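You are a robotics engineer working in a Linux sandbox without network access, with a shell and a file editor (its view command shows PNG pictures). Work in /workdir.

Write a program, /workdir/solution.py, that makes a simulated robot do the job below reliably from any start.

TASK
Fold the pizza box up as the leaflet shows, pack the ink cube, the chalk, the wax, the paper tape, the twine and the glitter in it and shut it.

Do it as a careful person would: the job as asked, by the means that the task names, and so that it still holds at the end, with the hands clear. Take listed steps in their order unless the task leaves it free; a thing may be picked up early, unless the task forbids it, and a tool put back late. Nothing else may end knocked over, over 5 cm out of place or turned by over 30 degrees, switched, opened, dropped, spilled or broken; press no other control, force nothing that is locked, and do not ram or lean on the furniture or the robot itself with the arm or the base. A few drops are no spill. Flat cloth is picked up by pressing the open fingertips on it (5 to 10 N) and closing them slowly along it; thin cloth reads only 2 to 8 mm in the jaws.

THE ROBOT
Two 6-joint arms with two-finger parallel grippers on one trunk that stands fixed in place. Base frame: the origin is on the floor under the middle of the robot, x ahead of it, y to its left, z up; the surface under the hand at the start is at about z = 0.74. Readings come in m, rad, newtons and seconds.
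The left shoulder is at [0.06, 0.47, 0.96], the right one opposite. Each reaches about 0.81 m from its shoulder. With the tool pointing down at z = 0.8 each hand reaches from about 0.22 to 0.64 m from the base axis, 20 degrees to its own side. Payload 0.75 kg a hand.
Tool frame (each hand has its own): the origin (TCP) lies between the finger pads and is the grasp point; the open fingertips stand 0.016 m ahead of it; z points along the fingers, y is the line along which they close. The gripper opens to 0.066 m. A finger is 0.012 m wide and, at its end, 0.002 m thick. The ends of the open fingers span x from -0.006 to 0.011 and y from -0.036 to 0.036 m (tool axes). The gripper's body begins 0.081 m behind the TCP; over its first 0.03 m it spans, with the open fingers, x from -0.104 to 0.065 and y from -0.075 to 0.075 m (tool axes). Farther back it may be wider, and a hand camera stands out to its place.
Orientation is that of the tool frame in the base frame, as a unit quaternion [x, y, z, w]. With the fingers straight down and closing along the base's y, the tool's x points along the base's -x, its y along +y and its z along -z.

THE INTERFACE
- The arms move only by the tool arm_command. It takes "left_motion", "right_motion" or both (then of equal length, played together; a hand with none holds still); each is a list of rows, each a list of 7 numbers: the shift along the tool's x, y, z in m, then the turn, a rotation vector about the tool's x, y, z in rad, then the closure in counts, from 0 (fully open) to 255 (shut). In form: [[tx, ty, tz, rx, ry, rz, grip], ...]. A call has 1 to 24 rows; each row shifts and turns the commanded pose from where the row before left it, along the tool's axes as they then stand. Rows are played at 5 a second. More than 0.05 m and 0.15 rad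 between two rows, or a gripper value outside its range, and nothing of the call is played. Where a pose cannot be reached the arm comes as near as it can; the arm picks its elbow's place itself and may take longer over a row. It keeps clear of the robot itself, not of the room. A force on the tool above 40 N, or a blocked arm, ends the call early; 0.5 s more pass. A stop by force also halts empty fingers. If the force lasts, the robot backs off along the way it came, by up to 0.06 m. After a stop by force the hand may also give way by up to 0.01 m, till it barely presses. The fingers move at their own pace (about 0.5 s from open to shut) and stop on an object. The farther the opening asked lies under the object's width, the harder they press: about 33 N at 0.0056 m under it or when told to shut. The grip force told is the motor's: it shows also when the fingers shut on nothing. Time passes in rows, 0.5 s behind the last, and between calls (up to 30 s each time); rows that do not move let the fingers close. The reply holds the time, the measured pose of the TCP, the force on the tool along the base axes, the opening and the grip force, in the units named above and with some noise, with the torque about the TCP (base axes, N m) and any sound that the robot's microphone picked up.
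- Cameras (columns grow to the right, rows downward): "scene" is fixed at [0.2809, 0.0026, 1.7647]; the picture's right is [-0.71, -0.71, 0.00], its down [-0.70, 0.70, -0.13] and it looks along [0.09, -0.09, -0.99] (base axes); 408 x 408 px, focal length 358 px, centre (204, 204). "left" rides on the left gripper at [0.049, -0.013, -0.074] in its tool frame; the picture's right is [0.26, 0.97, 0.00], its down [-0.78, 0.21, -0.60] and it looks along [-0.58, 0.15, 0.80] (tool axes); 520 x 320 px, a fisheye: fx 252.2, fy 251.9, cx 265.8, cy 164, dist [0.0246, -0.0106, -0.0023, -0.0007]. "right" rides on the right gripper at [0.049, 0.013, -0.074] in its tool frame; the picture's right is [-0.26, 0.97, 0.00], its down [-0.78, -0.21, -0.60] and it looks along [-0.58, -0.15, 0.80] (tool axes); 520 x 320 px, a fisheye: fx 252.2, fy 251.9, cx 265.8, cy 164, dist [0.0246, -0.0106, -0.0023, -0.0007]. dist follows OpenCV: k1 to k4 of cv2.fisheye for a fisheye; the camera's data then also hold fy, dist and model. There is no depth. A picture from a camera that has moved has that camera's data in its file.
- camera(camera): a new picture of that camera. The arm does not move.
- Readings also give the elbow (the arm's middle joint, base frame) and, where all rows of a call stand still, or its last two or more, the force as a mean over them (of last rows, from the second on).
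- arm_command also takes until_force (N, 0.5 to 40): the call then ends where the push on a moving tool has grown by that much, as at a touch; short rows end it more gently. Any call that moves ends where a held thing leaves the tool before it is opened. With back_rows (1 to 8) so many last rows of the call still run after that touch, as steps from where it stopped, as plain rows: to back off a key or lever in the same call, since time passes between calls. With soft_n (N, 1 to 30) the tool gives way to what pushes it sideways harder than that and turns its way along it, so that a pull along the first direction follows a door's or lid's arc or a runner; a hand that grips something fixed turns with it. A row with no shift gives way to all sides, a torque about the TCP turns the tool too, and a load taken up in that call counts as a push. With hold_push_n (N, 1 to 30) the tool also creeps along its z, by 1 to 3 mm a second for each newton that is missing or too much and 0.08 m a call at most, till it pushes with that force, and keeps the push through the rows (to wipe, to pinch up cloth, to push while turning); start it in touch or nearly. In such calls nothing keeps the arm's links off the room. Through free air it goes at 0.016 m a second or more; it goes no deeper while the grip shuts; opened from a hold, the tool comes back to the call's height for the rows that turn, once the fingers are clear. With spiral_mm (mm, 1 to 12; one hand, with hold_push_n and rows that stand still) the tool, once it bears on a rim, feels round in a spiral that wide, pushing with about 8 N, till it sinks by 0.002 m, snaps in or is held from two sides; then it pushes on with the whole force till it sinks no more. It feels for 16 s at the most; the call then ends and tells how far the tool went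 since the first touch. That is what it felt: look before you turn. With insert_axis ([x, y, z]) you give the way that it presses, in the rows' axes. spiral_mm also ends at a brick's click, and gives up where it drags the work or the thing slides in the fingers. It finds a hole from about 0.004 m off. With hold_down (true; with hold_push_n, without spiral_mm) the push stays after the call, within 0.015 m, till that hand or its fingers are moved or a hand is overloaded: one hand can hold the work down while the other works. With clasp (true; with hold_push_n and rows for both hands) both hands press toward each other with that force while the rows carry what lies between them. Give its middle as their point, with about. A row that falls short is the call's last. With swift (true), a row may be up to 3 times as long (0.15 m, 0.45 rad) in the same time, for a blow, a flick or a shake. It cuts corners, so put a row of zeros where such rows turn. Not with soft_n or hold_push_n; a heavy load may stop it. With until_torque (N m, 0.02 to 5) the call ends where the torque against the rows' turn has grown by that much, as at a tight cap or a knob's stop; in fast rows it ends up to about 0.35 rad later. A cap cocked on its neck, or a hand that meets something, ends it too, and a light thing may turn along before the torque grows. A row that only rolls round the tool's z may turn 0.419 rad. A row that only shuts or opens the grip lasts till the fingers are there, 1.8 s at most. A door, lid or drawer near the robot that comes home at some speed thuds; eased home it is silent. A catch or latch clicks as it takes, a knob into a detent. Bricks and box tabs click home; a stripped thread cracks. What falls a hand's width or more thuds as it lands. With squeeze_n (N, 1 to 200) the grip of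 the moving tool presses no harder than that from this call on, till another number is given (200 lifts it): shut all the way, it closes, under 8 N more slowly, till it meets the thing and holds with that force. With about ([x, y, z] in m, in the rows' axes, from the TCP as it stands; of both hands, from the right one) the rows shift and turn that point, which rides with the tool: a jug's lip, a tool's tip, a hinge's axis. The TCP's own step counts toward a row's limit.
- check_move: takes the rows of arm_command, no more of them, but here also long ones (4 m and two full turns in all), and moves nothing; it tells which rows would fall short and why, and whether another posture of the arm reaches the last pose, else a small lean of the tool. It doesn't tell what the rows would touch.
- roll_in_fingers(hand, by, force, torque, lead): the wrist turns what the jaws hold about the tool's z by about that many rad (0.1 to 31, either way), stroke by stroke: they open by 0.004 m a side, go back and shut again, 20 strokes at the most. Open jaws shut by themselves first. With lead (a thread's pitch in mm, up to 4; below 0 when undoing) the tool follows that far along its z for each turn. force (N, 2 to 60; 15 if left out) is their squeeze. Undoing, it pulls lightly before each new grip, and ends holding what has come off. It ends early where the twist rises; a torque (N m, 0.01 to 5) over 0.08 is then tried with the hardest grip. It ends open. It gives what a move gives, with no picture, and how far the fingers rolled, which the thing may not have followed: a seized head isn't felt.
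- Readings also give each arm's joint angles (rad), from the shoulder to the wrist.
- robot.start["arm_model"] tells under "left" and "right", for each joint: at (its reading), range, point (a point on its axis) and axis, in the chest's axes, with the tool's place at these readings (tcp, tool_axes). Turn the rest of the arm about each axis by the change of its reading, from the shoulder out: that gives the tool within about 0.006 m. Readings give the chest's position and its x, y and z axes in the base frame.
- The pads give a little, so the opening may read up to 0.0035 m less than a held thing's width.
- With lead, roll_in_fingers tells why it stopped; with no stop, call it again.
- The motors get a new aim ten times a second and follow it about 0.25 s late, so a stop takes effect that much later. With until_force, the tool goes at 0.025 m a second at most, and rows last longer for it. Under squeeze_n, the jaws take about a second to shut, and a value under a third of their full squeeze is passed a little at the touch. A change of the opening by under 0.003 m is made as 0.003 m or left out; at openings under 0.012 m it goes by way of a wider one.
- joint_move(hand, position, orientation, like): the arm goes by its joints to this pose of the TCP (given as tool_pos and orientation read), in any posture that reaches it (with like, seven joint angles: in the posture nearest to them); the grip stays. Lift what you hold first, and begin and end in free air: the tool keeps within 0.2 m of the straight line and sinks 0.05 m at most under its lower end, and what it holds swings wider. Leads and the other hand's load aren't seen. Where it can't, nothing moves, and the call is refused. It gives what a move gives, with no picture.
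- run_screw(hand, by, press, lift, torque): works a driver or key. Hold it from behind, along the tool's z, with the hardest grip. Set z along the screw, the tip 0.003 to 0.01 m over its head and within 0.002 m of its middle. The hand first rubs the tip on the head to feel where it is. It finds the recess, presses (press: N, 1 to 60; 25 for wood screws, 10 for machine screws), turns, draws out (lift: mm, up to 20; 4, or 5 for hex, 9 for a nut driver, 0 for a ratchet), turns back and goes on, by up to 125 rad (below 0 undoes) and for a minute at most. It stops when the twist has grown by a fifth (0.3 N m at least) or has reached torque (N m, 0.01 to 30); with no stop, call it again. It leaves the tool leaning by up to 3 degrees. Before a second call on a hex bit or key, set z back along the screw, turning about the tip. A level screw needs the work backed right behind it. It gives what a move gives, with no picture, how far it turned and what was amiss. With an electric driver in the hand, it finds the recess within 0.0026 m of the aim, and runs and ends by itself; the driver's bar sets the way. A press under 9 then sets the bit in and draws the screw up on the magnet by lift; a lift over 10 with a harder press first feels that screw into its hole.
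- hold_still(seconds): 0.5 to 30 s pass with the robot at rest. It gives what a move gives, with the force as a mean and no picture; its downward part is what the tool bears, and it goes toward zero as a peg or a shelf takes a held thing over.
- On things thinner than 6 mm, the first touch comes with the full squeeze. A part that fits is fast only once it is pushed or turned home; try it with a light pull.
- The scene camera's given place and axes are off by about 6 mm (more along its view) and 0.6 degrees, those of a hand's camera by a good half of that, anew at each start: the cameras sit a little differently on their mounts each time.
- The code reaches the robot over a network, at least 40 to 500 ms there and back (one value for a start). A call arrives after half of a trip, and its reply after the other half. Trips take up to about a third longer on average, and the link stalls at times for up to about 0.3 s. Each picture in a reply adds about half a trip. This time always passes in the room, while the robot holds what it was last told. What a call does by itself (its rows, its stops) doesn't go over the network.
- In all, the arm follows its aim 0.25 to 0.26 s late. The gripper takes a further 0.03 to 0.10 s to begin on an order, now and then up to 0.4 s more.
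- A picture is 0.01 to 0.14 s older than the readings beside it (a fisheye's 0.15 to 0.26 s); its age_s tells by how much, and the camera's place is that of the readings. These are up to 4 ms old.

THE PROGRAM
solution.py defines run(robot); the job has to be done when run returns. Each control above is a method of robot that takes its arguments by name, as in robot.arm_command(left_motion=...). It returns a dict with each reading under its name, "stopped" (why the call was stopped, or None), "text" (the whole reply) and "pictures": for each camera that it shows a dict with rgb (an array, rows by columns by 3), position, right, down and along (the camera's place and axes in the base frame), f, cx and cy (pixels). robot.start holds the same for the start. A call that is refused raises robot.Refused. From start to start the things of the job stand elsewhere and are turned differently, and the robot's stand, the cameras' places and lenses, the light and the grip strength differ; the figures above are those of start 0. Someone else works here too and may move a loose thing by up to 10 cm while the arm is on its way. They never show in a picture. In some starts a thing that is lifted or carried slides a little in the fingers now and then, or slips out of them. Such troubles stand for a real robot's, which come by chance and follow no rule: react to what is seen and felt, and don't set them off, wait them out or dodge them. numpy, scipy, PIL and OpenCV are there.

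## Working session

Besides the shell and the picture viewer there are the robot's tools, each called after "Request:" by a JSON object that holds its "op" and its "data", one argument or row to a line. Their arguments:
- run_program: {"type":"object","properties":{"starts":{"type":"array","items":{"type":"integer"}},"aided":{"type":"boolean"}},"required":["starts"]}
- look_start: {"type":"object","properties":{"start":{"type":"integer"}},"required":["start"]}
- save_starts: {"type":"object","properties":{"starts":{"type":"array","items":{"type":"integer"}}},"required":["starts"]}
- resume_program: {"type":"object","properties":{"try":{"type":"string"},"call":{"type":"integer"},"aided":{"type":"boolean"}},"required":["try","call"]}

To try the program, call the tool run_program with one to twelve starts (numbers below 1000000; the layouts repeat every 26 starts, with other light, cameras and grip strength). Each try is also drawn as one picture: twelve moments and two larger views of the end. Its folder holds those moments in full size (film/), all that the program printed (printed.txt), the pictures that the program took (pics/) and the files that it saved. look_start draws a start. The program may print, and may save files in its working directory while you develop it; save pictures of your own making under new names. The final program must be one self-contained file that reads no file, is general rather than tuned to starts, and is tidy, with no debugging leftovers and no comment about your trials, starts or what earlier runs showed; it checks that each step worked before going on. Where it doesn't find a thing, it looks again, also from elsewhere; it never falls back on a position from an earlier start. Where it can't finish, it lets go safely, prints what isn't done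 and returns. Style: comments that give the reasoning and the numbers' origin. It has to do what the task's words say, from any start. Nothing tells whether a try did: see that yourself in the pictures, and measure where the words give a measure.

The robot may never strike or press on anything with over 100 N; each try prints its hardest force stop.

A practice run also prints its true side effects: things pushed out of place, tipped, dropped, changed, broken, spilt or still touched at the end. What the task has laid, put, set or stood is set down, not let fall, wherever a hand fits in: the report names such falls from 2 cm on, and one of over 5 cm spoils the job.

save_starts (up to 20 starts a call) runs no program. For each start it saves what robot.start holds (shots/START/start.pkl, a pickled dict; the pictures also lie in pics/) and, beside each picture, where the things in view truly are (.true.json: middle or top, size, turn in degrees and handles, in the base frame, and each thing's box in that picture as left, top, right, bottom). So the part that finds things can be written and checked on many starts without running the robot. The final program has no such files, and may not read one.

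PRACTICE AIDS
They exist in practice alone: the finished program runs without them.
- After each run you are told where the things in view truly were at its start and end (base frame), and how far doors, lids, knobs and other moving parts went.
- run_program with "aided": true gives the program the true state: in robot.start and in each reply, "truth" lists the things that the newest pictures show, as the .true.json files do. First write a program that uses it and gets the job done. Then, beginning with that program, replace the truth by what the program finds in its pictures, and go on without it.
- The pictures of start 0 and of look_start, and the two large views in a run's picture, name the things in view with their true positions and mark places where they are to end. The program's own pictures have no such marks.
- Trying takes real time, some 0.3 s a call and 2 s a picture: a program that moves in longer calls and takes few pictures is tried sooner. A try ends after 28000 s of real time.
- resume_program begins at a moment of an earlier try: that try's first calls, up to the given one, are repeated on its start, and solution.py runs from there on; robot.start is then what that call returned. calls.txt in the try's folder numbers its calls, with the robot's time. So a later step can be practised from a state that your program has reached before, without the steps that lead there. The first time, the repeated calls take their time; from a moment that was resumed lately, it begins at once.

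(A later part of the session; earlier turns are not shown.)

View /workdir/v/m.png

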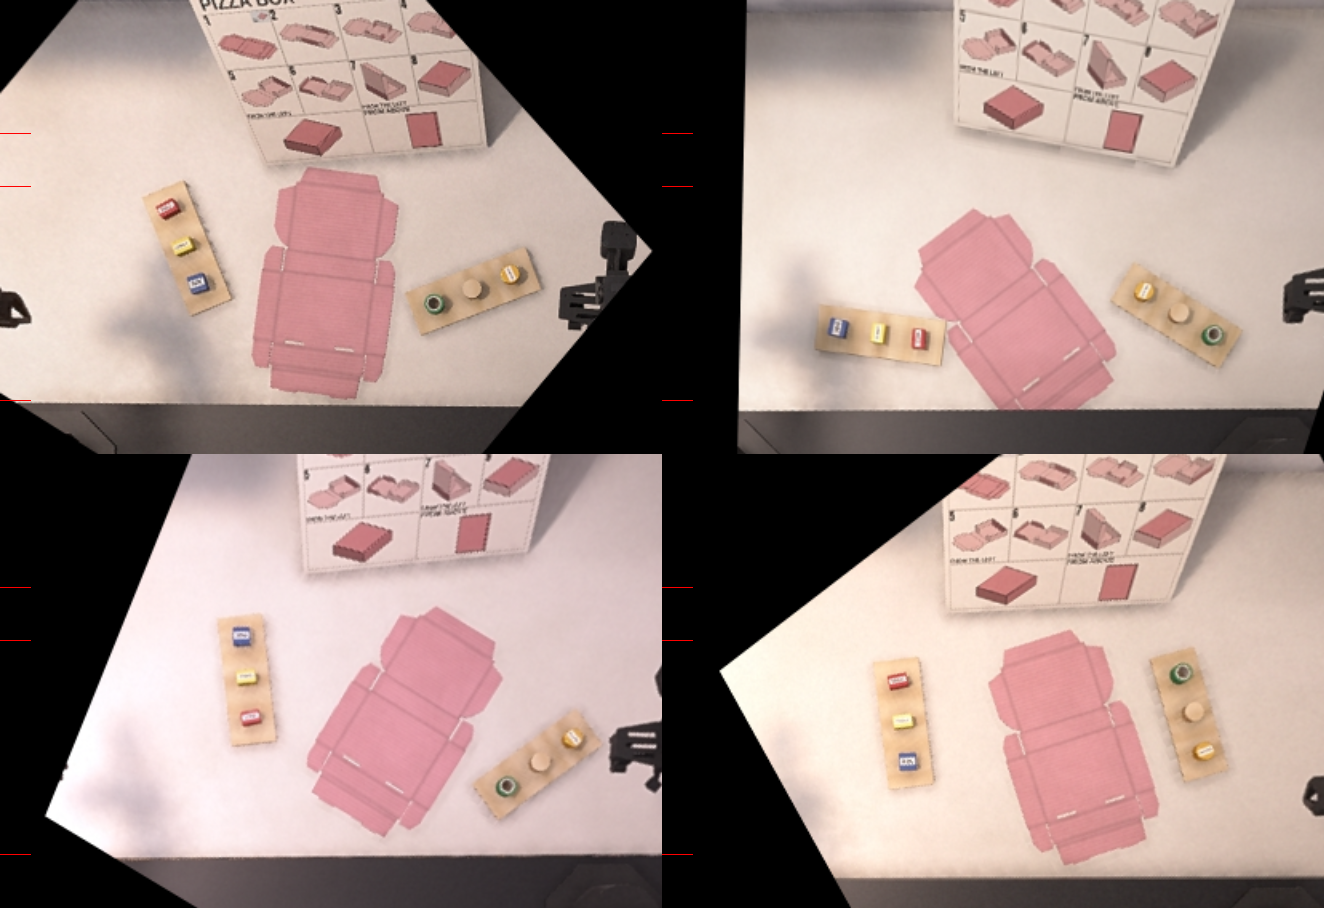

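```bash
cd /workdir && wc -l src/* && cat src/10_geom.py src/20_arm.py src/25_hull.py src/30_box.py
```

```text
   73 src/10_geom.py
  150 src/20_arm.py
  110 src/25_hull.py
  148 src/30_box.py
  285 src/40_vision.py
   78 src/50_hands.py
  233 src/60_strokes.py
  140 src/70_job.py
  331 src/80_fold.py
  140 src/dbg.py
 1688 total
from collections import namedtuple
from contextlib import suppress
from functools import lru_cache
from itertools import product

import cv2
import numpy as np
from scipy.spatial.transform import Rotation

MM = 0.001
UP = np.array([0.0, 0.0, 1.0])
TABLE_Z = 0.74                       # from the robot's description


class Failed(Exception):
    """A step could not be done."""


class Slipped(Failed):
    """What the fingers held has left them."""


# ---------------------------------------------------------------- geometry

def turn(v):
    """Rotation matrix of a rotation vector."""
    angle = np.sqrt(v[0] * v[0] + v[1] * v[1] + v[2] * v[2])
    return turns(np.asarray(v) / angle, angle) if angle > 1e-12 else np.eye(3)


def turns(axis, angles):
    """Rotation matrices about one unit axis."""
    k = np.array([[0, -axis[2], axis[1]], [axis[2], 0, -axis[0]], [-axis[1], axis[0], 0]])
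    angles = np.asarray(angles)[..., None, None]
    return np.eye(3) + np.sin(angles) * k + (1 - np.cos(angles)) * (k @ k)


def turn_of(R):
    return Rotation.from_matrix(R).as_rotvec()


def about(axis, degrees):
    return turns(axis, np.radians(degrees))


def unit(v):
    return np.asarray(v, float) / np.linalg.norm(v)


def wrap(angle, period=360.0):
    return (angle + period / 2) % period - period / 2


def bearing(v):
    """Compass direction of a vector: degrees from the base's x toward its y."""
    return np.degrees(np.arctan2(v[1], v[0]))


def toward(degrees):
    return np.array([np.cos(np.radians(degrees)), np.sin(np.radians(degrees)), 0.0])


def attitude(heading, lean, back):
    """Tool axes for fingers that lean `lean` degrees from straight down, tips toward the compass direction
    `heading`. Stood upright again, the tool's back (-x, the side away from the camera) would face `back`."""
    return about(toward(heading - 90), lean) @ about(UP, back) @ np.diag([-1.0, 1.0, -1.0])


def block(low, high, step):
    """Points on the faces of an axis-aligned block."""
    ticks = [np.linspace(a, b, int(np.ceil((b - a) / step)) + 1) for a, b in zip(low, high)]
    points = np.stack(np.meshgrid(*ticks), -1).reshape(-1, 3)
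    return points[((points == low) | (points == high)).any(1)]


# ---------------------------------------------------------------- arms

TIP = np.array([3.5, 0.0, 16.0]) * MM    # middle of the fingertips' edge in the tool frame
OPEN = 0.066
JOINTS = [0, 1, 3, 4, 5, 6]              # the third of the seven readings is a joint that does not exist
# The servo stops short of its aim by its friction and hangs below it by the arm's weight. Both were fitted to steps
# in free air: rad, and rad for each N m of weight, with three masses (kg) at the elbow, the wrist and the gripper.
MASSES = np.array([0.6, 0.8, 1.0])
FRICTION = np.array([2.4, 2.5, 4.0, 3.4, 4.0, 3.3]) * 1e-3
FRICTION_BY_WEIGHT = np.array([0.0, 1.2, 0.8, 0.0, 0.0, 0.0]) * 1e-3
SAG_BY_WEIGHT = np.array([0.0, 2.1, 1.65, 0.0, 0.0, 0.0]) * 1e-3
STIFFNESS = np.array([80.0, 160.0, 120.0, 35.0, 40.0, 20.0])   # N m/rad, from pushes on the table

# Where the middle of the fingertips is to be, the tool's axes, the opening, and the force (N) to push with there.
Aim = namedtuple("Aim", "p R width push", defaults=[None])


class Chain:
    """Kinematics of one arm, from the model that the robot gives: a turret, two links and a ball wrist."""

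    def __init__(self, model, chest, chest_axes):
        frame = np.array(chest_axes).T
        self.low, self.high = np.array(model["range"])[JOINTS].T
        self.points = np.array(model["point"])[JOINTS] @ frame.T + chest
        self.axes = np.array([frame @ unit(a) for a in np.array(model["axis"])[JOINTS]])
        self.tcp = frame @ model["tcp"] + chest
        self.tool = frame @ Rotation.from_matrix(np.array(model["tool_axes"]).T).as_matrix()
        self.tcp, self.tool, self.points, self.axes = self.links(-np.array(model["at"])[JOINTS], np.zeros(3))
        self.shoulder, elbow, wrist = self.points[[1, 2, 4]]
        self.wrist_in_tool = self.tool.T @ (wrist - self.tcp) - TIP
        self.down = -np.sign(self.axes[0, 2]) * self.axes[0]
        self.ahead = np.cross(self.down, self.axes[1])
        # The two links as complex numbers in the arm's plane: real part outward, imaginary part downward.
        plane = self.ahead + 1j * self.down
        self.upper, self.fore = (elbow - self.shoulder) @ plane, (wrist - elbow) @ plane

    def links(self, q, point=TIP):
        """For joint angles (..., 6): a point of the tool, the tool's axes, and each joint's point and axis."""
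        R, t, points, axes = np.broadcast_to(np.eye(3), q.shape[:-1] + (3, 3)), 0.0, [], []
        for i in range(6):
            points.append(R @ self.points[i] + t)
            axes.append(R @ self.axes[i])
            R = R @ turns(self.axes[i], q[..., i])
            t = points[i] - R @ self.points[i]
        tool = R @ self.tool
        return R @ self.tcp + t + tool @ point, tool, np.stack(points, -2), np.stack(axes, -2)

    def jacobian(self, q, point=TIP):
        p, _, points, axes = self.links(q, point)
        return np.cross(axes, p - points).T

    def weight(self, q):
        """The torque of the arm's own weight on each joint."""
        p, R, points, axes = self.links(q)
        masses = np.array([points[2], points[4], p - 0.14 * R[:, 2]])
        carried = np.arange(6) < np.array([[2], [4], [6]])
        return -9.8 * MASSES @ (np.cross(axes, masses[:, None] - points)[..., 2] * carried)

    def solve(self, p, R):
        """Joint angles, elbow up and wrist bent down, for poses of the fingertips; and the room (m; 1 rad counts as
        0.1 m) that is left to the arm's reach, its joint limits and the straight wrist."""
        wrist = p + R @ self.wrist_in_tool - self.shoulder
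        ahead, aside = wrist @ self.ahead, wrist @ np.cross(self.axes[0], self.ahead)
        target = np.hypot(ahead, aside) + 1j * (wrist @ self.down)
        a, b = abs(self.upper), abs(self.fore)
        bend = np.arccos(np.clip((abs(target) ** 2 - a * a - b * b) / (2 * a * b), -1, 1))
        q1, q3 = np.arctan2(aside, ahead), bend - np.angle(self.fore / self.upper)
        q2 = np.angle(target / (self.upper + self.fore * np.exp(1j * q3)))
        arm = turns(self.axes[0], q1) @ turns(self.axes[1], q2 + q3)
        basis = np.array([np.cross(self.axes[4], self.axes[3]), self.axes[4], self.axes[3]])
        M = basis @ np.swapaxes(arm, -1, -2) @ R @ self.tool.T @ basis.T
        q = np.stack([q1, q2, q3, np.arctan2(M[..., 1, 2], M[..., 0, 2]), np.arccos(np.clip(M[..., 2, 2], -1, 1)),
                      np.arctan2(M[..., 2, 1], -M[..., 2, 0]) * np.sign(self.axes[5] @ self.axes[3])], -1)
        limits = np.minimum(np.minimum(q - self.low, self.high - q).min(-1) - 0.12, q[..., 4] - 0.2)
        return q, np.minimum(a + b - 0.008 - abs(target), 0.1 * limits)


class Arm:
    """One arm. Poses are those of the fingertips, as they truly lie."""

    def __init__(self, name, start):
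        self.name = name
        self.side = 1 if name == "left" else -1
        self.chain = Chain(start["arm_model"][name], start["chest position"], start["chest axes"])
        self.offset = np.zeros(6)              # true joint angles minus their readings
        self.width = OPEN
        self.read(start)
        self.restart(self.q)

    def restart(self, q):
        self.wanted = q.copy()                 # the readings that the last aim asks for
        self.way = np.zeros(6)                 # which way each joint last moved
        self.command = self.drive(None)        # joint angles of the pose that the robot was last told
        self.in_step = False                   # whether those are known exactly

    def drive(self, push):
        """The command that holds the wanted angles against weight and friction and pushes with a force."""
        weight = self.chain.weight(self.wanted)
        command = self.wanted - SAG_BY_WEIGHT * weight + self.way * (FRICTION + FRICTION_BY_WEIGHT * np.abs(weight))
        return command if push is None else command + self.chain.jacobian(self.wanted).T @ push / STIFFNESS

    def read(self, reply):
        q = np.array(reply[self.name + "_joint angles"])[JOINTS]
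        # The joint readings are rounded to 1 mrad; the position reading is finer.
        at, J = self.chain.links(q, np.zeros(3))[0], self.chain.jacobian(q, np.zeros(3))
        self.q = q + J.T @ np.linalg.solve(J @ J.T + 0.02 * np.eye(3), reply[self.name + "_tool_pos"] - at)
        self.opening = reply[self.name + "_opening"]
        self.force = np.array(reply[self.name + "_wrist_force"])

    @property
    def now(self):
        return Aim(*self.chain.links(self.q + self.offset)[:2], self.opening)

    @property
    def goal(self):
        return Aim(*self.chain.links(self.wanted + self.offset)[:2], self.width)

    def solve(self, aims):
        """Joint angles for a list of aims and the least room that they leave."""
        q, room = self.chain.solve(np.array([a.p for a in aims]), np.array([a.R for a in aims]))
        flips = len(q) > 1 and np.abs(np.diff(q, axis=0)).max() > 3.0       # a joint would pass its stop
        return q, -1.0 if flips else room.min()

    def commands(self, aims):
        """Joint commands and openings that make the soft joints follow the aims and push as they ask."""
        if aims[0].p is None:                  # stay, and only change the push
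            return [(self.drive(aim.push), aim.width) for aim in aims]
        postures, room = self.solve(aims)
        if room < -0.007:
            raise Failed(f"the {self.name} hand cannot reach {np.round(aims[-1].p, 3)}")
        there, out = self.wanted, []
        for q, aim in zip(postures, aims):
            self.wanted, self.width = q - self.offset, aim.width
            moves = np.abs(self.wanted - there) > 0.001
            self.way = np.where(moves, np.sign(self.wanted - there), self.way)
            there = np.where(moves, self.wanted, there)
            out.append((self.drive(aim.push), aim.width))
        return out

    def step(self, command):
        """The shift and turn, in the tool's axes, from the last command to this one."""
        p, R, _, _ = self.chain.links(np.array([self.command, command]), np.zeros(3))
        return R[0].T @ (p[1] - p[0]), turn_of(R[0].T @ R[1])

    def row(self, command, width):
        shift, rotation = self.step(command)
        self.command = command
        return [*map(float, shift), *map(float, rotation), int(round(255 * np.clip(1 - width / OPEN, 0, 1)))]


# ---------------------------------------------------------------- room

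# The gripper's outline (mm; h is the height behind the fingertips), felt out with check_move at the base plate.
FINGER_H = np.array([0.0, 16, 36, 56, 66, 90]) * MM
FINGER_THICK = np.array([2.0, 8.5, 16.5, 24, 25.5, 28.5]) * MM
FINGER_FRONT = np.array([5.2, 8.5, 11.5, 17.5, 24.5, 28.5]) * MM
FINGER_BACK = np.array([5.2, 10.5, 18, 25.5, 29, 30]) * MM
# Rail, motor and wrist, hand camera, and the block on the tool's back: lowest and highest corner (x, y, h).
BODY = np.array([[(-32, -75, 92), (32, 75, 130)], [(-36, -36, 100), (36, 36, 250)],
                 [(25, -28, 88), (62, 28, 135)], [(-119, -26, 110), (-30, 26, 175)]]) * MM
BODY_POINTS = np.vstack([block(low, high, 0.035) for low, high in BODY])
FOREARM = 0.04
# The base plate overhangs the table; the robot refuses to come nearer to it than this.
PLATE_X, PLATE_Z = 0.176, 0.837
PLATE_EDGE = np.array([(PLATE_X, y, PLATE_Z) for y in np.arange(-0.5, 0.5, 0.008)])
FLIP = np.array([1, 1, -1])


@lru_cache(maxsize=200)
def finger_points(width, height=FINGER_H[-1], count=10):
    """Points on the fingers' edges up to this height behind their tips (tool axes, from the middle of the tips)."""
    h = np.linspace(0, height, count)
    xs = (np.interp(h, FINGER_H, FINGER_FRONT), -np.interp(h, FINGER_H, FINGER_BACK))
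    ys = (width / 2 + 0 * h, width / 2 + np.interp(h, FINGER_H, FINGER_THICK))
    return np.vstack([np.c_[x, side * y, -h] for x, y, side in product(xs, ys, (1, -1))])


def hand_points(aim):
    return aim.p + np.vstack([finger_points(aim.width), BODY_POINTS * FLIP]) @ aim.R.T


def arm_points(arm, aims):
    """Points on the hand and the forearm at these aims."""
    joints = arm.chain.links(arm.solve(aims)[0])[2]
    ring = np.vstack([np.eye(3), -np.eye(3)]) * FOREARM
    forearm = [j[4] + (j[2] - j[4]) * s + ring for j in joints for s in np.linspace(0, 0.6, 6)]
    return np.vstack([hand_points(aim) for aim in aims] + forearm)


def hand_gap(aim, points):
    """About how far the nearest of the points stays from the hand; below 0 inside it."""
    local = (points - aim.p) @ aim.R * FLIP
    local = local[(np.abs(local - [-0.03, 0, 0.125]) < [0.13, 0.115, 0.165]).all(1)]
    if not len(local):
        return 0.04
    x, y, h = local[:, 0], np.abs(local[:, 1]) - aim.width / 2, local[:, 2]
    finger = np.max([x - np.interp(h, FINGER_H, FINGER_FRONT), -x - np.interp(h, FINGER_H, FINGER_BACK),
                     -y, y - np.interp(h, FINGER_H, FINGER_THICK), -h, h - FINGER_H[-1]], 0)
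    body = np.maximum(BODY[:, 0, None] - local, local - BODY[:, 1, None]).max(-1)
    return min(finger.min(), body.min(), 0.04)


def tight(share):
    """The cost of having only this share of the room that is wanted."""
    return max(0.0, 1 - share) ** 2 + 2 * (share < 0)


def crowding(arm, aims, obstacles, far, limit=np.inf):
    """How tight it gets for an arm along the aims: 0 with all the room it wants, over 3 where it would touch or not
    reach. The leaflet leans back from x = far. The reckoning ends early once the limit is passed."""
    postures, room = arm.solve(aims)
    if room < 0:
        return 10 - 100 * room
    own = np.array([hand_points(aim) for aim in aims])
    x, z = own[..., 0], own[..., 2]
    cost = (tight(room / 0.015) + tight((far + 0.25 * (z - TABLE_Z) - x).min() / 0.01)
            + tight((z[:, -len(BODY_POINTS):].min() - TABLE_Z) / 0.02))
    if cost < limit and np.maximum(x - PLATE_X, z - PLATE_Z).min() < 0.05:
        # The robot keeps clear of itself by its readings, which put the hand a centimetre or so from where it is.
        read = [Aim(p, R, aim.width) for p, R, aim in zip(*arm.chain.links(postures - arm.offset)[:2], aims)]
        cost += tight(min(min(hand_gap(aim, PLATE_EDGE), np.max(hand_points(aim)[:, ::2] - [PLATE_X, PLATE_Z], 1).min())
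                          for aim in read) / 0.008)
    for obstacle in obstacles:
        if cost < limit:
            cost += obstacle.cost(arm, aims, postures)
    return cost


class Obstacle:
    """Points that a hand and its forearm are to stay clear of: by `wanted` if they can, and by `least` at any rate."""

    def __init__(self, points, wanted, least=0.0):
        self.points, self.wanted, self.least = points, wanted, least
        self.high = points[points[:, 2] > TABLE_Z + 0.06]

    def cost(self, arm, aims, postures):
        gap = min(hand_gap(aim, self.points) for aim in aims)
        for elbow, wrist in arm.chain.links(postures)[2][:, [2, 4]] if len(self.high) else []:
            along = np.clip((self.high - wrist) @ (elbow - wrist) / np.sum((elbow - wrist) ** 2), 0, 1)
            gap = min(gap, np.linalg.norm(self.high - wrist - np.outer(along, elbow - wrist), axis=1).min() - FOREARM)
        return tight((gap - self.least) / (self.wanted - self.least))


def arm_obstacle(arm, aims):
    return Obstacle(arm_points(arm, aims), 0.028, 0.005)


def cheapest(options, cost, count=1, limit=np.inf):
    """The best few (total, option) of pairs (price, option), where cost(option, limit) >= 0 adds to the price."""
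    best = []
    for price, option in sorted(options, key=lambda pair: pair[0]):
        if price >= limit:
            break
        total = price + cost(option, limit - price)
        if total < limit:
            best = sorted(best + [(total, option)], key=lambda pair: pair[0])[:count]
            limit = best[-1][0] if len(best) == count else limit
    return best


# ---------------------------------------------------------------- the box

# The blank in its own frame (mm): origin in the middle of the floor panel, x toward the lid, y to the left.
# Measured from pictures of the flat blank. "+" is the left part of a pair, "-" the right one.
CARD = 3 * MM
HALF_X, HALF_Y, WALL = 69.0, 86.5, 39.0


def _both(half):
    return half + _mirror(half)


def _mirror(outline):
    return [(x, -y) for x, y in outline[::-1]]


def _panels():
    """Name: (parent, a point of the crease, its axis, outline)."""
    panels = {"floor": (None, None, None, _both([(-69, 86.5), (69, 86.5)])),
              "front": ("floor", (-69, 0), (0, 1), _both([(-108, 86), (-69, 86)])),
              "top": ("front", (-108, 0), (0, 1), _both([(-115, 84), (-108, 84)])),
              "inner": ("top", (-115, 0), (0, 1),
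                        _both([(-152, 31), (-155, 33), (-155, 63), (-152, 65), (-152, 81), (-115, 84)])),
              "back": ("floor", (69, 0), (0, -1), _both([(69, 86), (108, 86)])),
              "lid": ("back", (108, 0), (0, -1), _both([(108, 82.5), (237, 82.5)])),
              "flap": ("lid", (237, 0), (0, -1), _both([(237, 76), (268, 66)]))}
    for sign, mark, shape in ((1, "+", list), (-1, "-", _mirror)):
        panels["side" + mark] = ("floor", (0, sign * 86.5), (sign, 0),
                                 shape([(-65.5, 86.5), (65.5, 86.5), (65.5, 125.5), (-65.5, 125.5)]))
        panels["front ear" + mark] = ("side" + mark, (-65.5, 0), (0, 1),
                                      shape([(-65.5, 90), (-65.5, 124), (-94, 124), (-116, 114), (-116, 90)]))
        panels["back ear" + mark] = ("side" + mark, (65.5, 0), (0, -1),
                                     shape([(65.5, 90), (112.5, 90), (112.5, 114), (93, 124), (65.5, 124)]))
        panels["wing" + mark] = ("lid", (0, sign * 82.5), (sign, 0),
                                 shape([(115, 82.5), (230, 82.5), (218, 113.5), (150, 113.5), (131, 102), (120, 92)]))
    return panels


PANELS = _panels()
NAMES = list(PANELS)
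CREASES = NAMES[1:]


def panel_frames(angles):
    """Where each panel lies in the box frame (z = 0 in the middle of the floor's card) at these crease angles."""
    frames = {"floor": (np.eye(3), np.zeros(3))}
    for name in CREASES:
        parent, point, axis, _ = PANELS[name]
        r = turn(np.radians(angles[name]) * np.array([*axis, 0.0]))
        c = np.array([*point, 0.0]) * MM
        R, t = frames[parent]
        frames[name] = (R @ r, t + R @ (c - r @ c))
    return frames


def _along_outline(name, step, phase):
    """Points on a panel's outline and the outline's direction there."""
    corners = np.array([(*c, 0.0) for c in PANELS[name][3]])
    points, ways = [], []
    for a, b in zip(corners, np.roll(corners, -1, 0)):
        count = max(1, int(np.linalg.norm(b - a) / step))
        for s in (np.arange(count) + phase) / count:
            points.append((a + (b - a) * s) * MM)
            ways.append(unit(b - a))
    return np.array(points), np.array(ways)


def _over_face(name):
    """Points all over a panel."""
    corners = np.float32(PANELS[name][3])
    grid = product(*(np.arange(a, b, 10) for a, b in zip(corners.min(0), corners.max(0))))
    inside = [(x * MM, y * MM, 0) for x, y in grid if cv2.pointPolygonTest(corners, (x, y), True) > 4]
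    return np.vstack([_along_outline(name, 5, 0.0)[0], np.reshape(inside, (-1, 3))])


def carried_by(name):
    """A panel and all that hang on it."""
    return [name] + [part for child in CREASES if PANELS[child][0] == name for part in carried_by(child)]


FACES = {name: _over_face(name) for name in NAMES}
RINGS = {name: _along_outline(name, 10, 0.0)[0] for name in NAMES}
_rims = [_along_outline(name, 4, 0.5) for name in NAMES]
RIM_POINTS = np.vstack([points for points, _ in _rims])
RIM_WAYS = np.vstack([ways for _, ways in _rims])
RIM_PANEL = np.concatenate([np.full(len(points), i) for i, (points, _) in enumerate(_rims)])


class Box:
    """The box as it is believed to lie: pose of its floor and crease angles in degrees."""

    def __init__(self, origin, axes, angles):
        self.origin, self.axes, self.angles = origin, axes, angles
        frames = panel_frames(angles)
        self.turns = np.array([axes @ frames[name][0] for name in NAMES])
        self.shifts = np.array([axes @ frames[name][1] + origin for name in NAMES])

    def place(self, points, panels):
        """Points of the flat blank, each on its panel, in the base frame."""
        return np.einsum("nij,nj->ni", self.turns[panels], points) + self.shifts[panels]

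    def on(self, name, points):
        i = NAMES.index(name)
        return np.asarray(points) @ self.turns[i].T + self.shifts[i]

    def bent(self, changes):
        return Box(self.origin, self.axes, {**self.angles, **changes})

    def standing(self, names=NAMES):
        """Points on these panels that stand off the table."""
        points = np.vstack([self.on(name, FACES[name]) for name in names])
        return points[points[:, 2] > TABLE_Z + 2 * CARD]

    def at(self, x, y, z):
        """A point given in mm in the box frame, z counted from the table."""
        return self.origin + self.axes @ np.array([x * MM, y * MM, z * MM - CARD / 2])

    def local(self, p):
        return ((np.asarray(p) - self.origin) @ self.axes + [0, 0, CARD / 2]) / MM

    @property
    def yaw(self):
        return np.degrees(np.arctan2(self.axes[1, 0], self.axes[0, 0]))


class Crease:
    """A crease's own axes: along it, out over its flap as that lay flat, and up from the panel it hangs on."""

    def __init__(self, box, name):
        parent, point, axis, _ = PANELS[name]
        frame = box.turns[NAMES.index(parent)]
        self.origin = box.on(parent, np.array([*point, 0]) * MM)
        self.axis, self.along, self.up = frame @ [*axis, 0], frame @ np.abs([*axis, 0]), frame[:, 2]
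        self.out = np.cross(self.up, self.axis)

    def way(self, degrees):
        return np.cos(np.radians(degrees)) * self.out + np.sin(np.radians(degrees)) * self.up

    def face(self, station, radius, degrees):
        """A point on the flap's outer face (mm along the crease and away from it) at this angle."""
        return self.origin + (station * self.along + radius * self.way(degrees)) * MM + self.way(degrees - 90) * CARD / 2

    def angle(self, point):
        """The flap's angle when its outer face passes through the point."""
        u, v = (point - self.origin) @ self.out, (point - self.origin) @ self.up
        return wrap(np.degrees(np.arctan2(v, u) + np.arcsin(min(1, CARD / 2 / np.hypot(u, v)))) - 90) + 90
```

```bash
cd /workdir && cat src/40_vision.py src/50_hands.py
```

```text
# ---------------------------------------------------------------- pictures

class View:
    """A camera's lens, place and axes (columns: right, down, along)."""

    def __init__(self, picture, position=None, axes=None):
        self.picture = picture
        self.shape = picture["rgb"].shape[:2]
        self.position = np.array(picture["position"]) if position is None else position
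        self.axes = np.array([picture[k] for k in ("right", "down", "along")]).T if axes is None else axes

    def project(self, points):
        c, d = self.picture, (points - self.position) @ self.axes
        x, y, z = d[..., 0], d[..., 1], d[..., 2]
        if c.get("model") != "fisheye":
            return np.stack([c["cx"] + c["f"] * x / z, c["cy"] + c["f"] * y / z], -1)
        r = np.hypot(x, y) + 1e-12
        t = np.arctan2(r, z)
        t2, k = np.minimum(t * t, 2.5), c["dist"]
        scale = t * (1 + t2 * (k[0] + t2 * (k[1] + t2 * (k[2] + t2 * k[3])))) / r
        return np.stack([c["cx"] + c["f"] * scale * x, c["cy"] + c["fy"] * scale * y], -1)

    def moved(self, x):
        """The view shifted by x[:3] and turned about itself by x[3:] (base axes)."""
        return View(self.picture, self.position + x[:3], turn(x[3:]) @ self.axes)


def sample(image, uv):
    uv = uv.astype(np.float32)
    if uv.ndim == 2:
        return sample(image, uv[:, None])[:, 0]
    return cv2.remap(image, uv[..., 0], uv[..., 1], cv2.INTER_LINEAR)


class Colours:
    """What the edge finders need of a picture. Pink card has more red and blue than green; table and wood do not."""

    def __init__(self, rgb):
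        f = cv2.GaussianBlur(rgb.astype(np.float32), (0, 0), 0.7)
        red, green, blue = f[..., 0], f[..., 1], f[..., 2]
        self.light = f.mean(-1)
        self.chroma = red + blue - 2 * green
        self.pink = np.log((red + 4) * (blue + 4) / (green + 4) ** 2)


def box_mask(view, box):
    mask = np.zeros(view.shape, np.uint8)
    for name in NAMES:
        for z in (-CARD / 2, 0, CARD / 2):
            uv = view.project(box.on(name, RINGS[name] + [0, 0, z]))
            cv2.fillPoly(mask, [np.round(np.clip(uv, -2000, 2000) * 8).astype(np.int32)], 1, shift=3)
    return mask


def silhouette(view, box):
    """Points of the card's rim that show against the background: blank point, panel, pixel, outward normal."""
    mask = box_mask(view, box).astype(np.float32)
    half = np.array([0, 0, CARD / 2])
    upper, lower, ahead = (view.project(box.place(RIM_POINTS + d, RIM_PANEL))
                           for d in (half, -half, half + RIM_WAYS * MM))
    way = ahead - upper
    way /= np.linalg.norm(way, axis=1)[:, None] + 1e-12
    found = []
    for sign in (1, -1):
        normal = sign * np.c_[way[:, 1], -way[:, 0]]
        top = ((upper - lower) * normal).sum(1) > 0
        uv = np.where(top[:, None], upper, lower)
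        keep = ((sample(mask, uv + 2 * normal) < 0.2) & (sample(mask, uv + 3.5 * normal) < 0.2)
                & (sample(mask, uv - 1.5 * normal) > 0.8)
                & (uv > 4).all(1) & (uv < np.array(view.shape[::-1]) - 5).all(1))
        points = RIM_POINTS + np.outer(np.where(top, 1, -1), half)
        found.append((points[keep], RIM_PANEL[keep], uv[keep], normal[keep]))
    return [np.concatenate(part) for part in zip(*found)]


def best_peak(score, slope, steps):
    """Per row, the step of the best-scored peak of the slope, refined by a parabola; and whether there is one."""
    score = score.copy()
    score[:, 1:-1] *= (slope[:, 1:-1] >= slope[:, :-2]) & (slope[:, 1:-1] >= slope[:, 2:])
    score[:, [0, -1]] = 0
    rows, j = np.arange(len(score)), np.clip(score.argmax(1), 1, len(steps) - 2)
    a, b, c = slope[rows, j - 1], slope[rows, j], slope[rows, j + 1]
    return steps[j] + 0.5 * np.clip(0.5 * (a - c) / (a - 2 * b + c - 1e-6), -1, 1), score[rows, j] > 0


def card_edges(colours, uv, normal, reach):
    """How far along each normal pink gives way to a background that is not a dark part of the robot."""
    steps = np.arange(-reach - 3, reach + 3.01, 0.5)
    line = uv[:, None] + steps[None, :, None] * normal[:, None]
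    chroma, light, pink = (sample(m, line) for m in (colours.chroma, colours.light, colours.pink))
    slope = chroma[:, 4:-8] - chroma[:, 8:-4]
    good = ((pink[:, :-12] > 0.3) & (pink[:, 12:] < 0.25) & (slope > 8)
            & (light[:, 12:] > 0.62 * light[:, :-12]) & (light[:, :-12] > 45))
    return best_peak(good * slope / (1 + (steps[6:-6] / reach) ** 2), slope, steps[6:-6])


def _finger_rim():
    """Points and directions on the outline of the open fingers' last 2 cm as their camera sees it (tool frame)."""
    a, b = np.array([8.7, 33, 16]), np.array([-1.7, 33, 16])
    points, ways = [], []
    for p, q, count in ((a + [2.35, 13.9, -20], a, 8), (a, b, 6), (b, b + [-6.95, 1.83, -20], 8)):
        for s in np.linspace(0.18, 0.82, count):
            points += [(p + (q - p) * s) * MM * [1, side, 1] for side in (1, -1)]
            ways += [unit(q - p) * [side, 1, side] for side in (1, -1)]
    return np.array(points), np.array(ways)


FINGER_POINTS, FINGER_WAYS = _finger_rim()


def finger_edges(colours, view, reach):
    """Where the dark fingers end in a view that is given in the tool frame: pixel, normal, found."""
    uv = view.project(FINGER_POINTS)
    way = view.project(FINGER_POINTS + FINGER_WAYS * MM) - uv
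    normal = np.c_[-way[:, 1], way[:, 0]] / np.linalg.norm(way, axis=1)[:, None]
    steps = np.arange(-reach - 2, reach + 2.01, 0.5)
    light = sample(colours.light, uv[:, None] + steps[None, :, None] * normal[:, None])
    slope = light[:, 6:-2] - light[:, 2:-6]
    shift, found = best_peak(slope * (slope > 15) * (light[:, :-8] < 75), slope, steps[4:-4])
    return uv + shift[:, None] * normal, normal, found


def mount(side):
    """Place and axes of a hand's camera in the tool frame, as the robot's description gives them."""
    along = unit([-0.5765, side * 0.1523, 0.8028])
    down = unit(np.cross(along, [side * 0.2554, 0.9668, 0.0]))
    return np.array([48.5, -side * 12.8, -74.0]) * MM, np.array([np.cross(down, along), down, along]).T


# ---------------------------------------------------------------- the estimate

class Estimate:
    """One Gaussian belief about all that is not known exactly: each arm's joint offsets, each camera's error, the
    pose of the box and its crease angles. Every picture refines all of it by the box's outline."""

    JOINT = {"left": slice(0, 6), "right": slice(6, 12)}
    CAMERA = {"left": slice(12, 18), "right": slice(18, 24), "scene": slice(24, 30)}
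    POSE = slice(30, 36)                 # shift, then tilts about the base's x and y, then yaw
    ANGLES = slice(36, 36 + len(CREASES))

    def __init__(self, arms):
        self.arms = arms
        self.mean = np.zeros(self.ANGLES.stop)
        self.mean[self.POSE][2] = TABLE_Z + CARD / 2
        joints = [0.015, 0.015, 0.015, 0.04, 0.04, 0.04]
        hand_camera = [0.0035] * 3 + [0.005] * 3
        self.cov = np.diag(np.array(2 * joints + 2 * hand_camera + [0.008] * 3 + [0.011] * 3
                                    + [0.03, 0.03, 0.001, 0.002, 0.002, 0.1] + [0.005] * len(CREASES)) ** 2)

    def box(self, mean=None):
        mean = self.mean if mean is None else mean
        pose = mean[self.POSE]
        return Box(pose[:3].copy(), turn([pose[3], pose[4], 0]) @ turn(UP * pose[5]),
                   dict(zip(CREASES, np.degrees(mean[self.ANGLES]))))

    def believed(self):
        key = self.mean.tobytes()
        if getattr(self, "cached", (None,))[0] != key:
            self.cached = key, self.box()
        return self.cached[1]

    def index(self, crease):
        return self.ANGLES.start + CREASES.index(crease)

    def forget(self, index, value, spread):
        self.mean[index] = value
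        self.cov[index, :] = self.cov[:, index] = 0
        self.cov[index, index] = spread ** 2

    def expect(self, crease, degrees, spread):
        self.forget(self.index(crease), np.radians(degrees), np.radians(spread))

    def spread(self, crease):
        return np.degrees(np.sqrt(self.cov[self.index(crease), self.index(crease)]))

    def loosen(self, shift, yaw):
        """The box may have moved by about so much (m, degrees)."""
        for i, spread in ((0, shift), (1, shift), (5, np.radians(yaw))):
            self.cov[self.POSE.start + i, self.POSE.start + i] += spread ** 2

    def drift(self, arm):
        """The joints' offsets change a little with the posture."""
        part = np.arange(len(self.mean))[self.JOINT[arm.name]]
        self.cov[part, part] += 0.001 ** 2

    def view(self, camera, picture, mean=None, q=None):
        """The camera as it truly lay; for a hand's camera q are the joint readings (found from the picture)."""
        mean = self.mean if mean is None else mean
        error = mean[self.CAMERA[camera]]
        if camera == "scene":
            return View(picture).moved(error)
        arm = self.arms[camera]
        q = self.joints_at(camera, picture) if q is None else q
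        position, axes = mount(arm.side)
        p, R, _, _ = arm.chain.links(q + mean[self.JOINT[camera]], position + error[:3])
        return View(picture, p, R @ turn(error[3:]) @ axes)

    def joints_at(self, camera, picture):
        arm, given = self.arms[camera], View(picture)
        position, axes = mount(arm.side)
        tool = Rotation.from_matrix(given.axes @ axes.T).as_matrix()
        return arm.chain.solve(given.position + tool @ (TIP - position), tool)[0]

    def see_fingers(self, camera, picture):
        """Refine a hand camera's place on its mount by where it shows the wide open fingers."""
        colours, part = Colours(picture["rgb"]), self.CAMERA[camera]
        position, axes = mount(self.arms[camera].side)
        mean = self.mean.copy()

        def view(error):
            return View(picture, position + error[:3], turn(error[3:]) @ axes)

        for reach in (24, 14, 8, 5, 3):
            target, normal, found = finger_edges(colours, view(mean[part]), reach)

            def residual(error):
                return ((view(error).project(FINGER_POINTS) - target) * normal).sum(1)[found]

            for _ in range(3):
                r = residual(mean[part])
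                J = np.zeros((len(r), len(mean)))
                J[:, part] = np.transpose([residual(mean[part] + 1e-5 * e) - r for e in np.eye(6)]) / 1e-5
                mean, cov = gauss_newton(self.mean, self.cov, mean, r, J, max(0.6, reach / 5))
        if (np.abs(r) < 1).sum() < 26:
            return False
        self.mean, self.cov = mean, cov
        return True

    def see_box(self, camera, picture, reaches=(12, 8, 5, 3, 3)):
        """Fit the belief to the box's outline in a picture. Gives the share of the expected outline that was found."""
        colours, size = Colours(picture["rgb"]), len(self.mean)
        q = None if camera == "scene" else self.joints_at(camera, picture)
        # Six more unknowns hold for this picture alone: play in the joints moves the camera a little.
        play = np.array([0.0005] * 3 + [0.002] * 3) * (0.2 if camera == "scene" else 1.0)
        prior, prior_cov = np.r_[self.mean, np.zeros(6)], np.diag(np.r_[np.zeros(size), play ** 2])
        prior_cov[:size, :size] = self.cov
        mean = prior.copy()
        own = [*range(size)[self.CAMERA[camera]], *range(size, size + 6)]
        if q is not None:
            own += range(size)[self.JOINT[camera]]

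        def view(m):
            return self.view(camera, picture, m, q).moved(m[size:])

        def nudged(i):
            m = mean.copy()
            m[i] += 1e-5
            return m

        for reach in reaches:
            points, panels, uv, normal = silhouette(view(mean), self.box(mean))
            if len(points) < 10:
                return 0.0
            shift, found = card_edges(colours, uv, normal, reach)
            if found.sum() < 10:
                return 0.0
            target = (uv + shift[:, None] * normal)[found]
            points, panels, normal = points[found], panels[found], normal[found]
            for repeat in range(3):
                seen_from, places = view(mean), self.box(mean).place(points, panels)
                r = ((seen_from.project(places) - target) * normal).sum(1)
                if repeat == 0:
                    J = np.zeros((len(r), len(mean)))
                    for i in own:
                        J[:, i] = ((view(nudged(i)).project(places) - target) * normal).sum(1) - r
                    for i in range(self.POSE.start, size):
                        there = self.box(nudged(i)).place(points, panels)
                        J[:, i] = ((seen_from.project(there) - target) * normal).sum(1) - r
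                    J /= 1e-5
                mean, cov = gauss_newton(prior, prior_cov, mean, r, J, max(0.6, reach / 5))
        self.last = (view(mean), self.box(mean), target, r)
        self.mean, self.cov = mean[:size], cov[:size, :size]
        for name, arm in self.arms.items():
            arm.offset = self.mean[self.JOINT[name]].copy()
        return (np.abs(r) < 1.2).sum() / len(found)


def gauss_newton(prior, prior_cov, mean, residual, J, noise):
    """One step toward the best fit. Far residuals count little; neighbours on an edge count as a third each."""
    weight = 1 / (1 + (residual / noise) ** 2) / noise ** 2 / 3
    information = np.linalg.inv(prior_cov)
    cov = np.linalg.inv(information + J.T @ (J * weight[:, None]))
    return mean - cov @ (J.T @ (weight * residual) + information @ (mean - prior)), (cov + cov.T) / 2


# ---------------------------------------------------------------- moving

def line(start, end, step=0.03):
    """Aims on the straight way from one aim to another, the last included."""
    rotation = turn_of(end.R @ start.R.T)
    count = int(max(np.linalg.norm(end.p - start.p) / step, np.linalg.norm(rotation) / 0.12)) + 1
    return [Aim(start.p + (end.p - start.p) * s, turn(rotation * s) @ start.R,
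                start.width + (end.width - start.width) * s, end.push) for s in np.arange(1, count + 1) / count]


def swing(arm, start, end):
    """Aims on the way that turns each joint evenly from one aim to another."""
    (a, b), _ = arm.chain.solve(np.array([start.p, end.p]), np.array([start.R, end.R]))
    count = int(np.abs(b - a).max() / 0.11) + 1
    places, axes, _, _ = arm.chain.links(np.linspace(a, b, count + 1)[1:])
    return [Aim(p, R, end.width) for p, R in zip(places, axes)]


def raised(aim, height):
    return Aim(aim.p + UP * height, aim.R, aim.width)


class Hands:
    """Both arms and the robot that moves them."""

    def __init__(self, robot):
        self.robot = robot
        self.arms = {name: Arm(name, robot.start) for name in ("left", "right")}
        self.left, self.right = self.arms["left"], self.arms["right"]
        self.heard = ""

    def other(self, arm):
        return self.right if arm is self.left else self.left

    def take(self, reply):
        for arm in self.arms.values():
            arm.read(reply)
        self.heard += reply.get("heard") or ""
        return reply

    def jump(self, arm, aim):
        """Go to an aim in free air by the robot's own planner. This also sets the command to a known pose."""
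        arm.restart(arm.solve([aim])[0][0] - arm.offset)
        at, axes, _, _ = arm.chain.links(arm.command, np.zeros(3))
        self.take(self.robot.joint_move(hand=arm.name, position=at.tolist(),
                                        orientation=Rotation.from_matrix(axes).as_quat().tolist(),
                                        like=np.insert(arm.command, 2, 0.0).tolist()))
        arm.in_step = True

    def follow(self, paths, rest=0, **options):
        """Play a list of aims for one or both arms together, one a row, then `rest` rows that stand still."""
        commands = {arm: arm.commands(aims) for arm, aims in paths.items()}
        rows = {arm: [] for arm in paths}
        for i in range(max(map(len, commands.values())) + rest):
            due = {arm: c[min(i, len(c) - 1)] for arm, c in commands.items()}
            sizes = [np.linalg.norm(arm.step(q), axis=1) / [0.045, 0.135] for arm, (q, _) in due.items()]
            for left in range(int(np.max(sizes)) + 1, 0, -1):
                for arm, (q, width) in due.items():
                    rows[arm].append(arm.row(arm.command + (q - arm.command) / left, width))
        for i in range(0, max(map(len, rows.values())), 24):
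            motions = {arm.name + "_motion": r[i:i + 24] for arm, r in rows.items()}
            reply = self.take(self.robot.arm_command(**motions, **options))
            if reply["stopped"] or "out of reach" in reply["text"]:
                # The robot has dropped its command and starts anew from about where the hands are.
                for arm in paths:
                    arm.restart(arm.q)
                why = reply["stopped"] or "out of reach"
                raise (Slipped if "left the tool" in why else Failed)(f"the move was stopped: {why}")
        return reply

    def move(self, arm, *aims, step=0.03, **options):
        """Go straight from aim to aim."""
        return self.follow({arm: sum((line(a, b, step) for a, b in zip((arm.goal, *aims), aims)), [])}, **options)

    def picture(self, camera):
        return self.robot.camera(camera=camera)["pictures"][camera]
```

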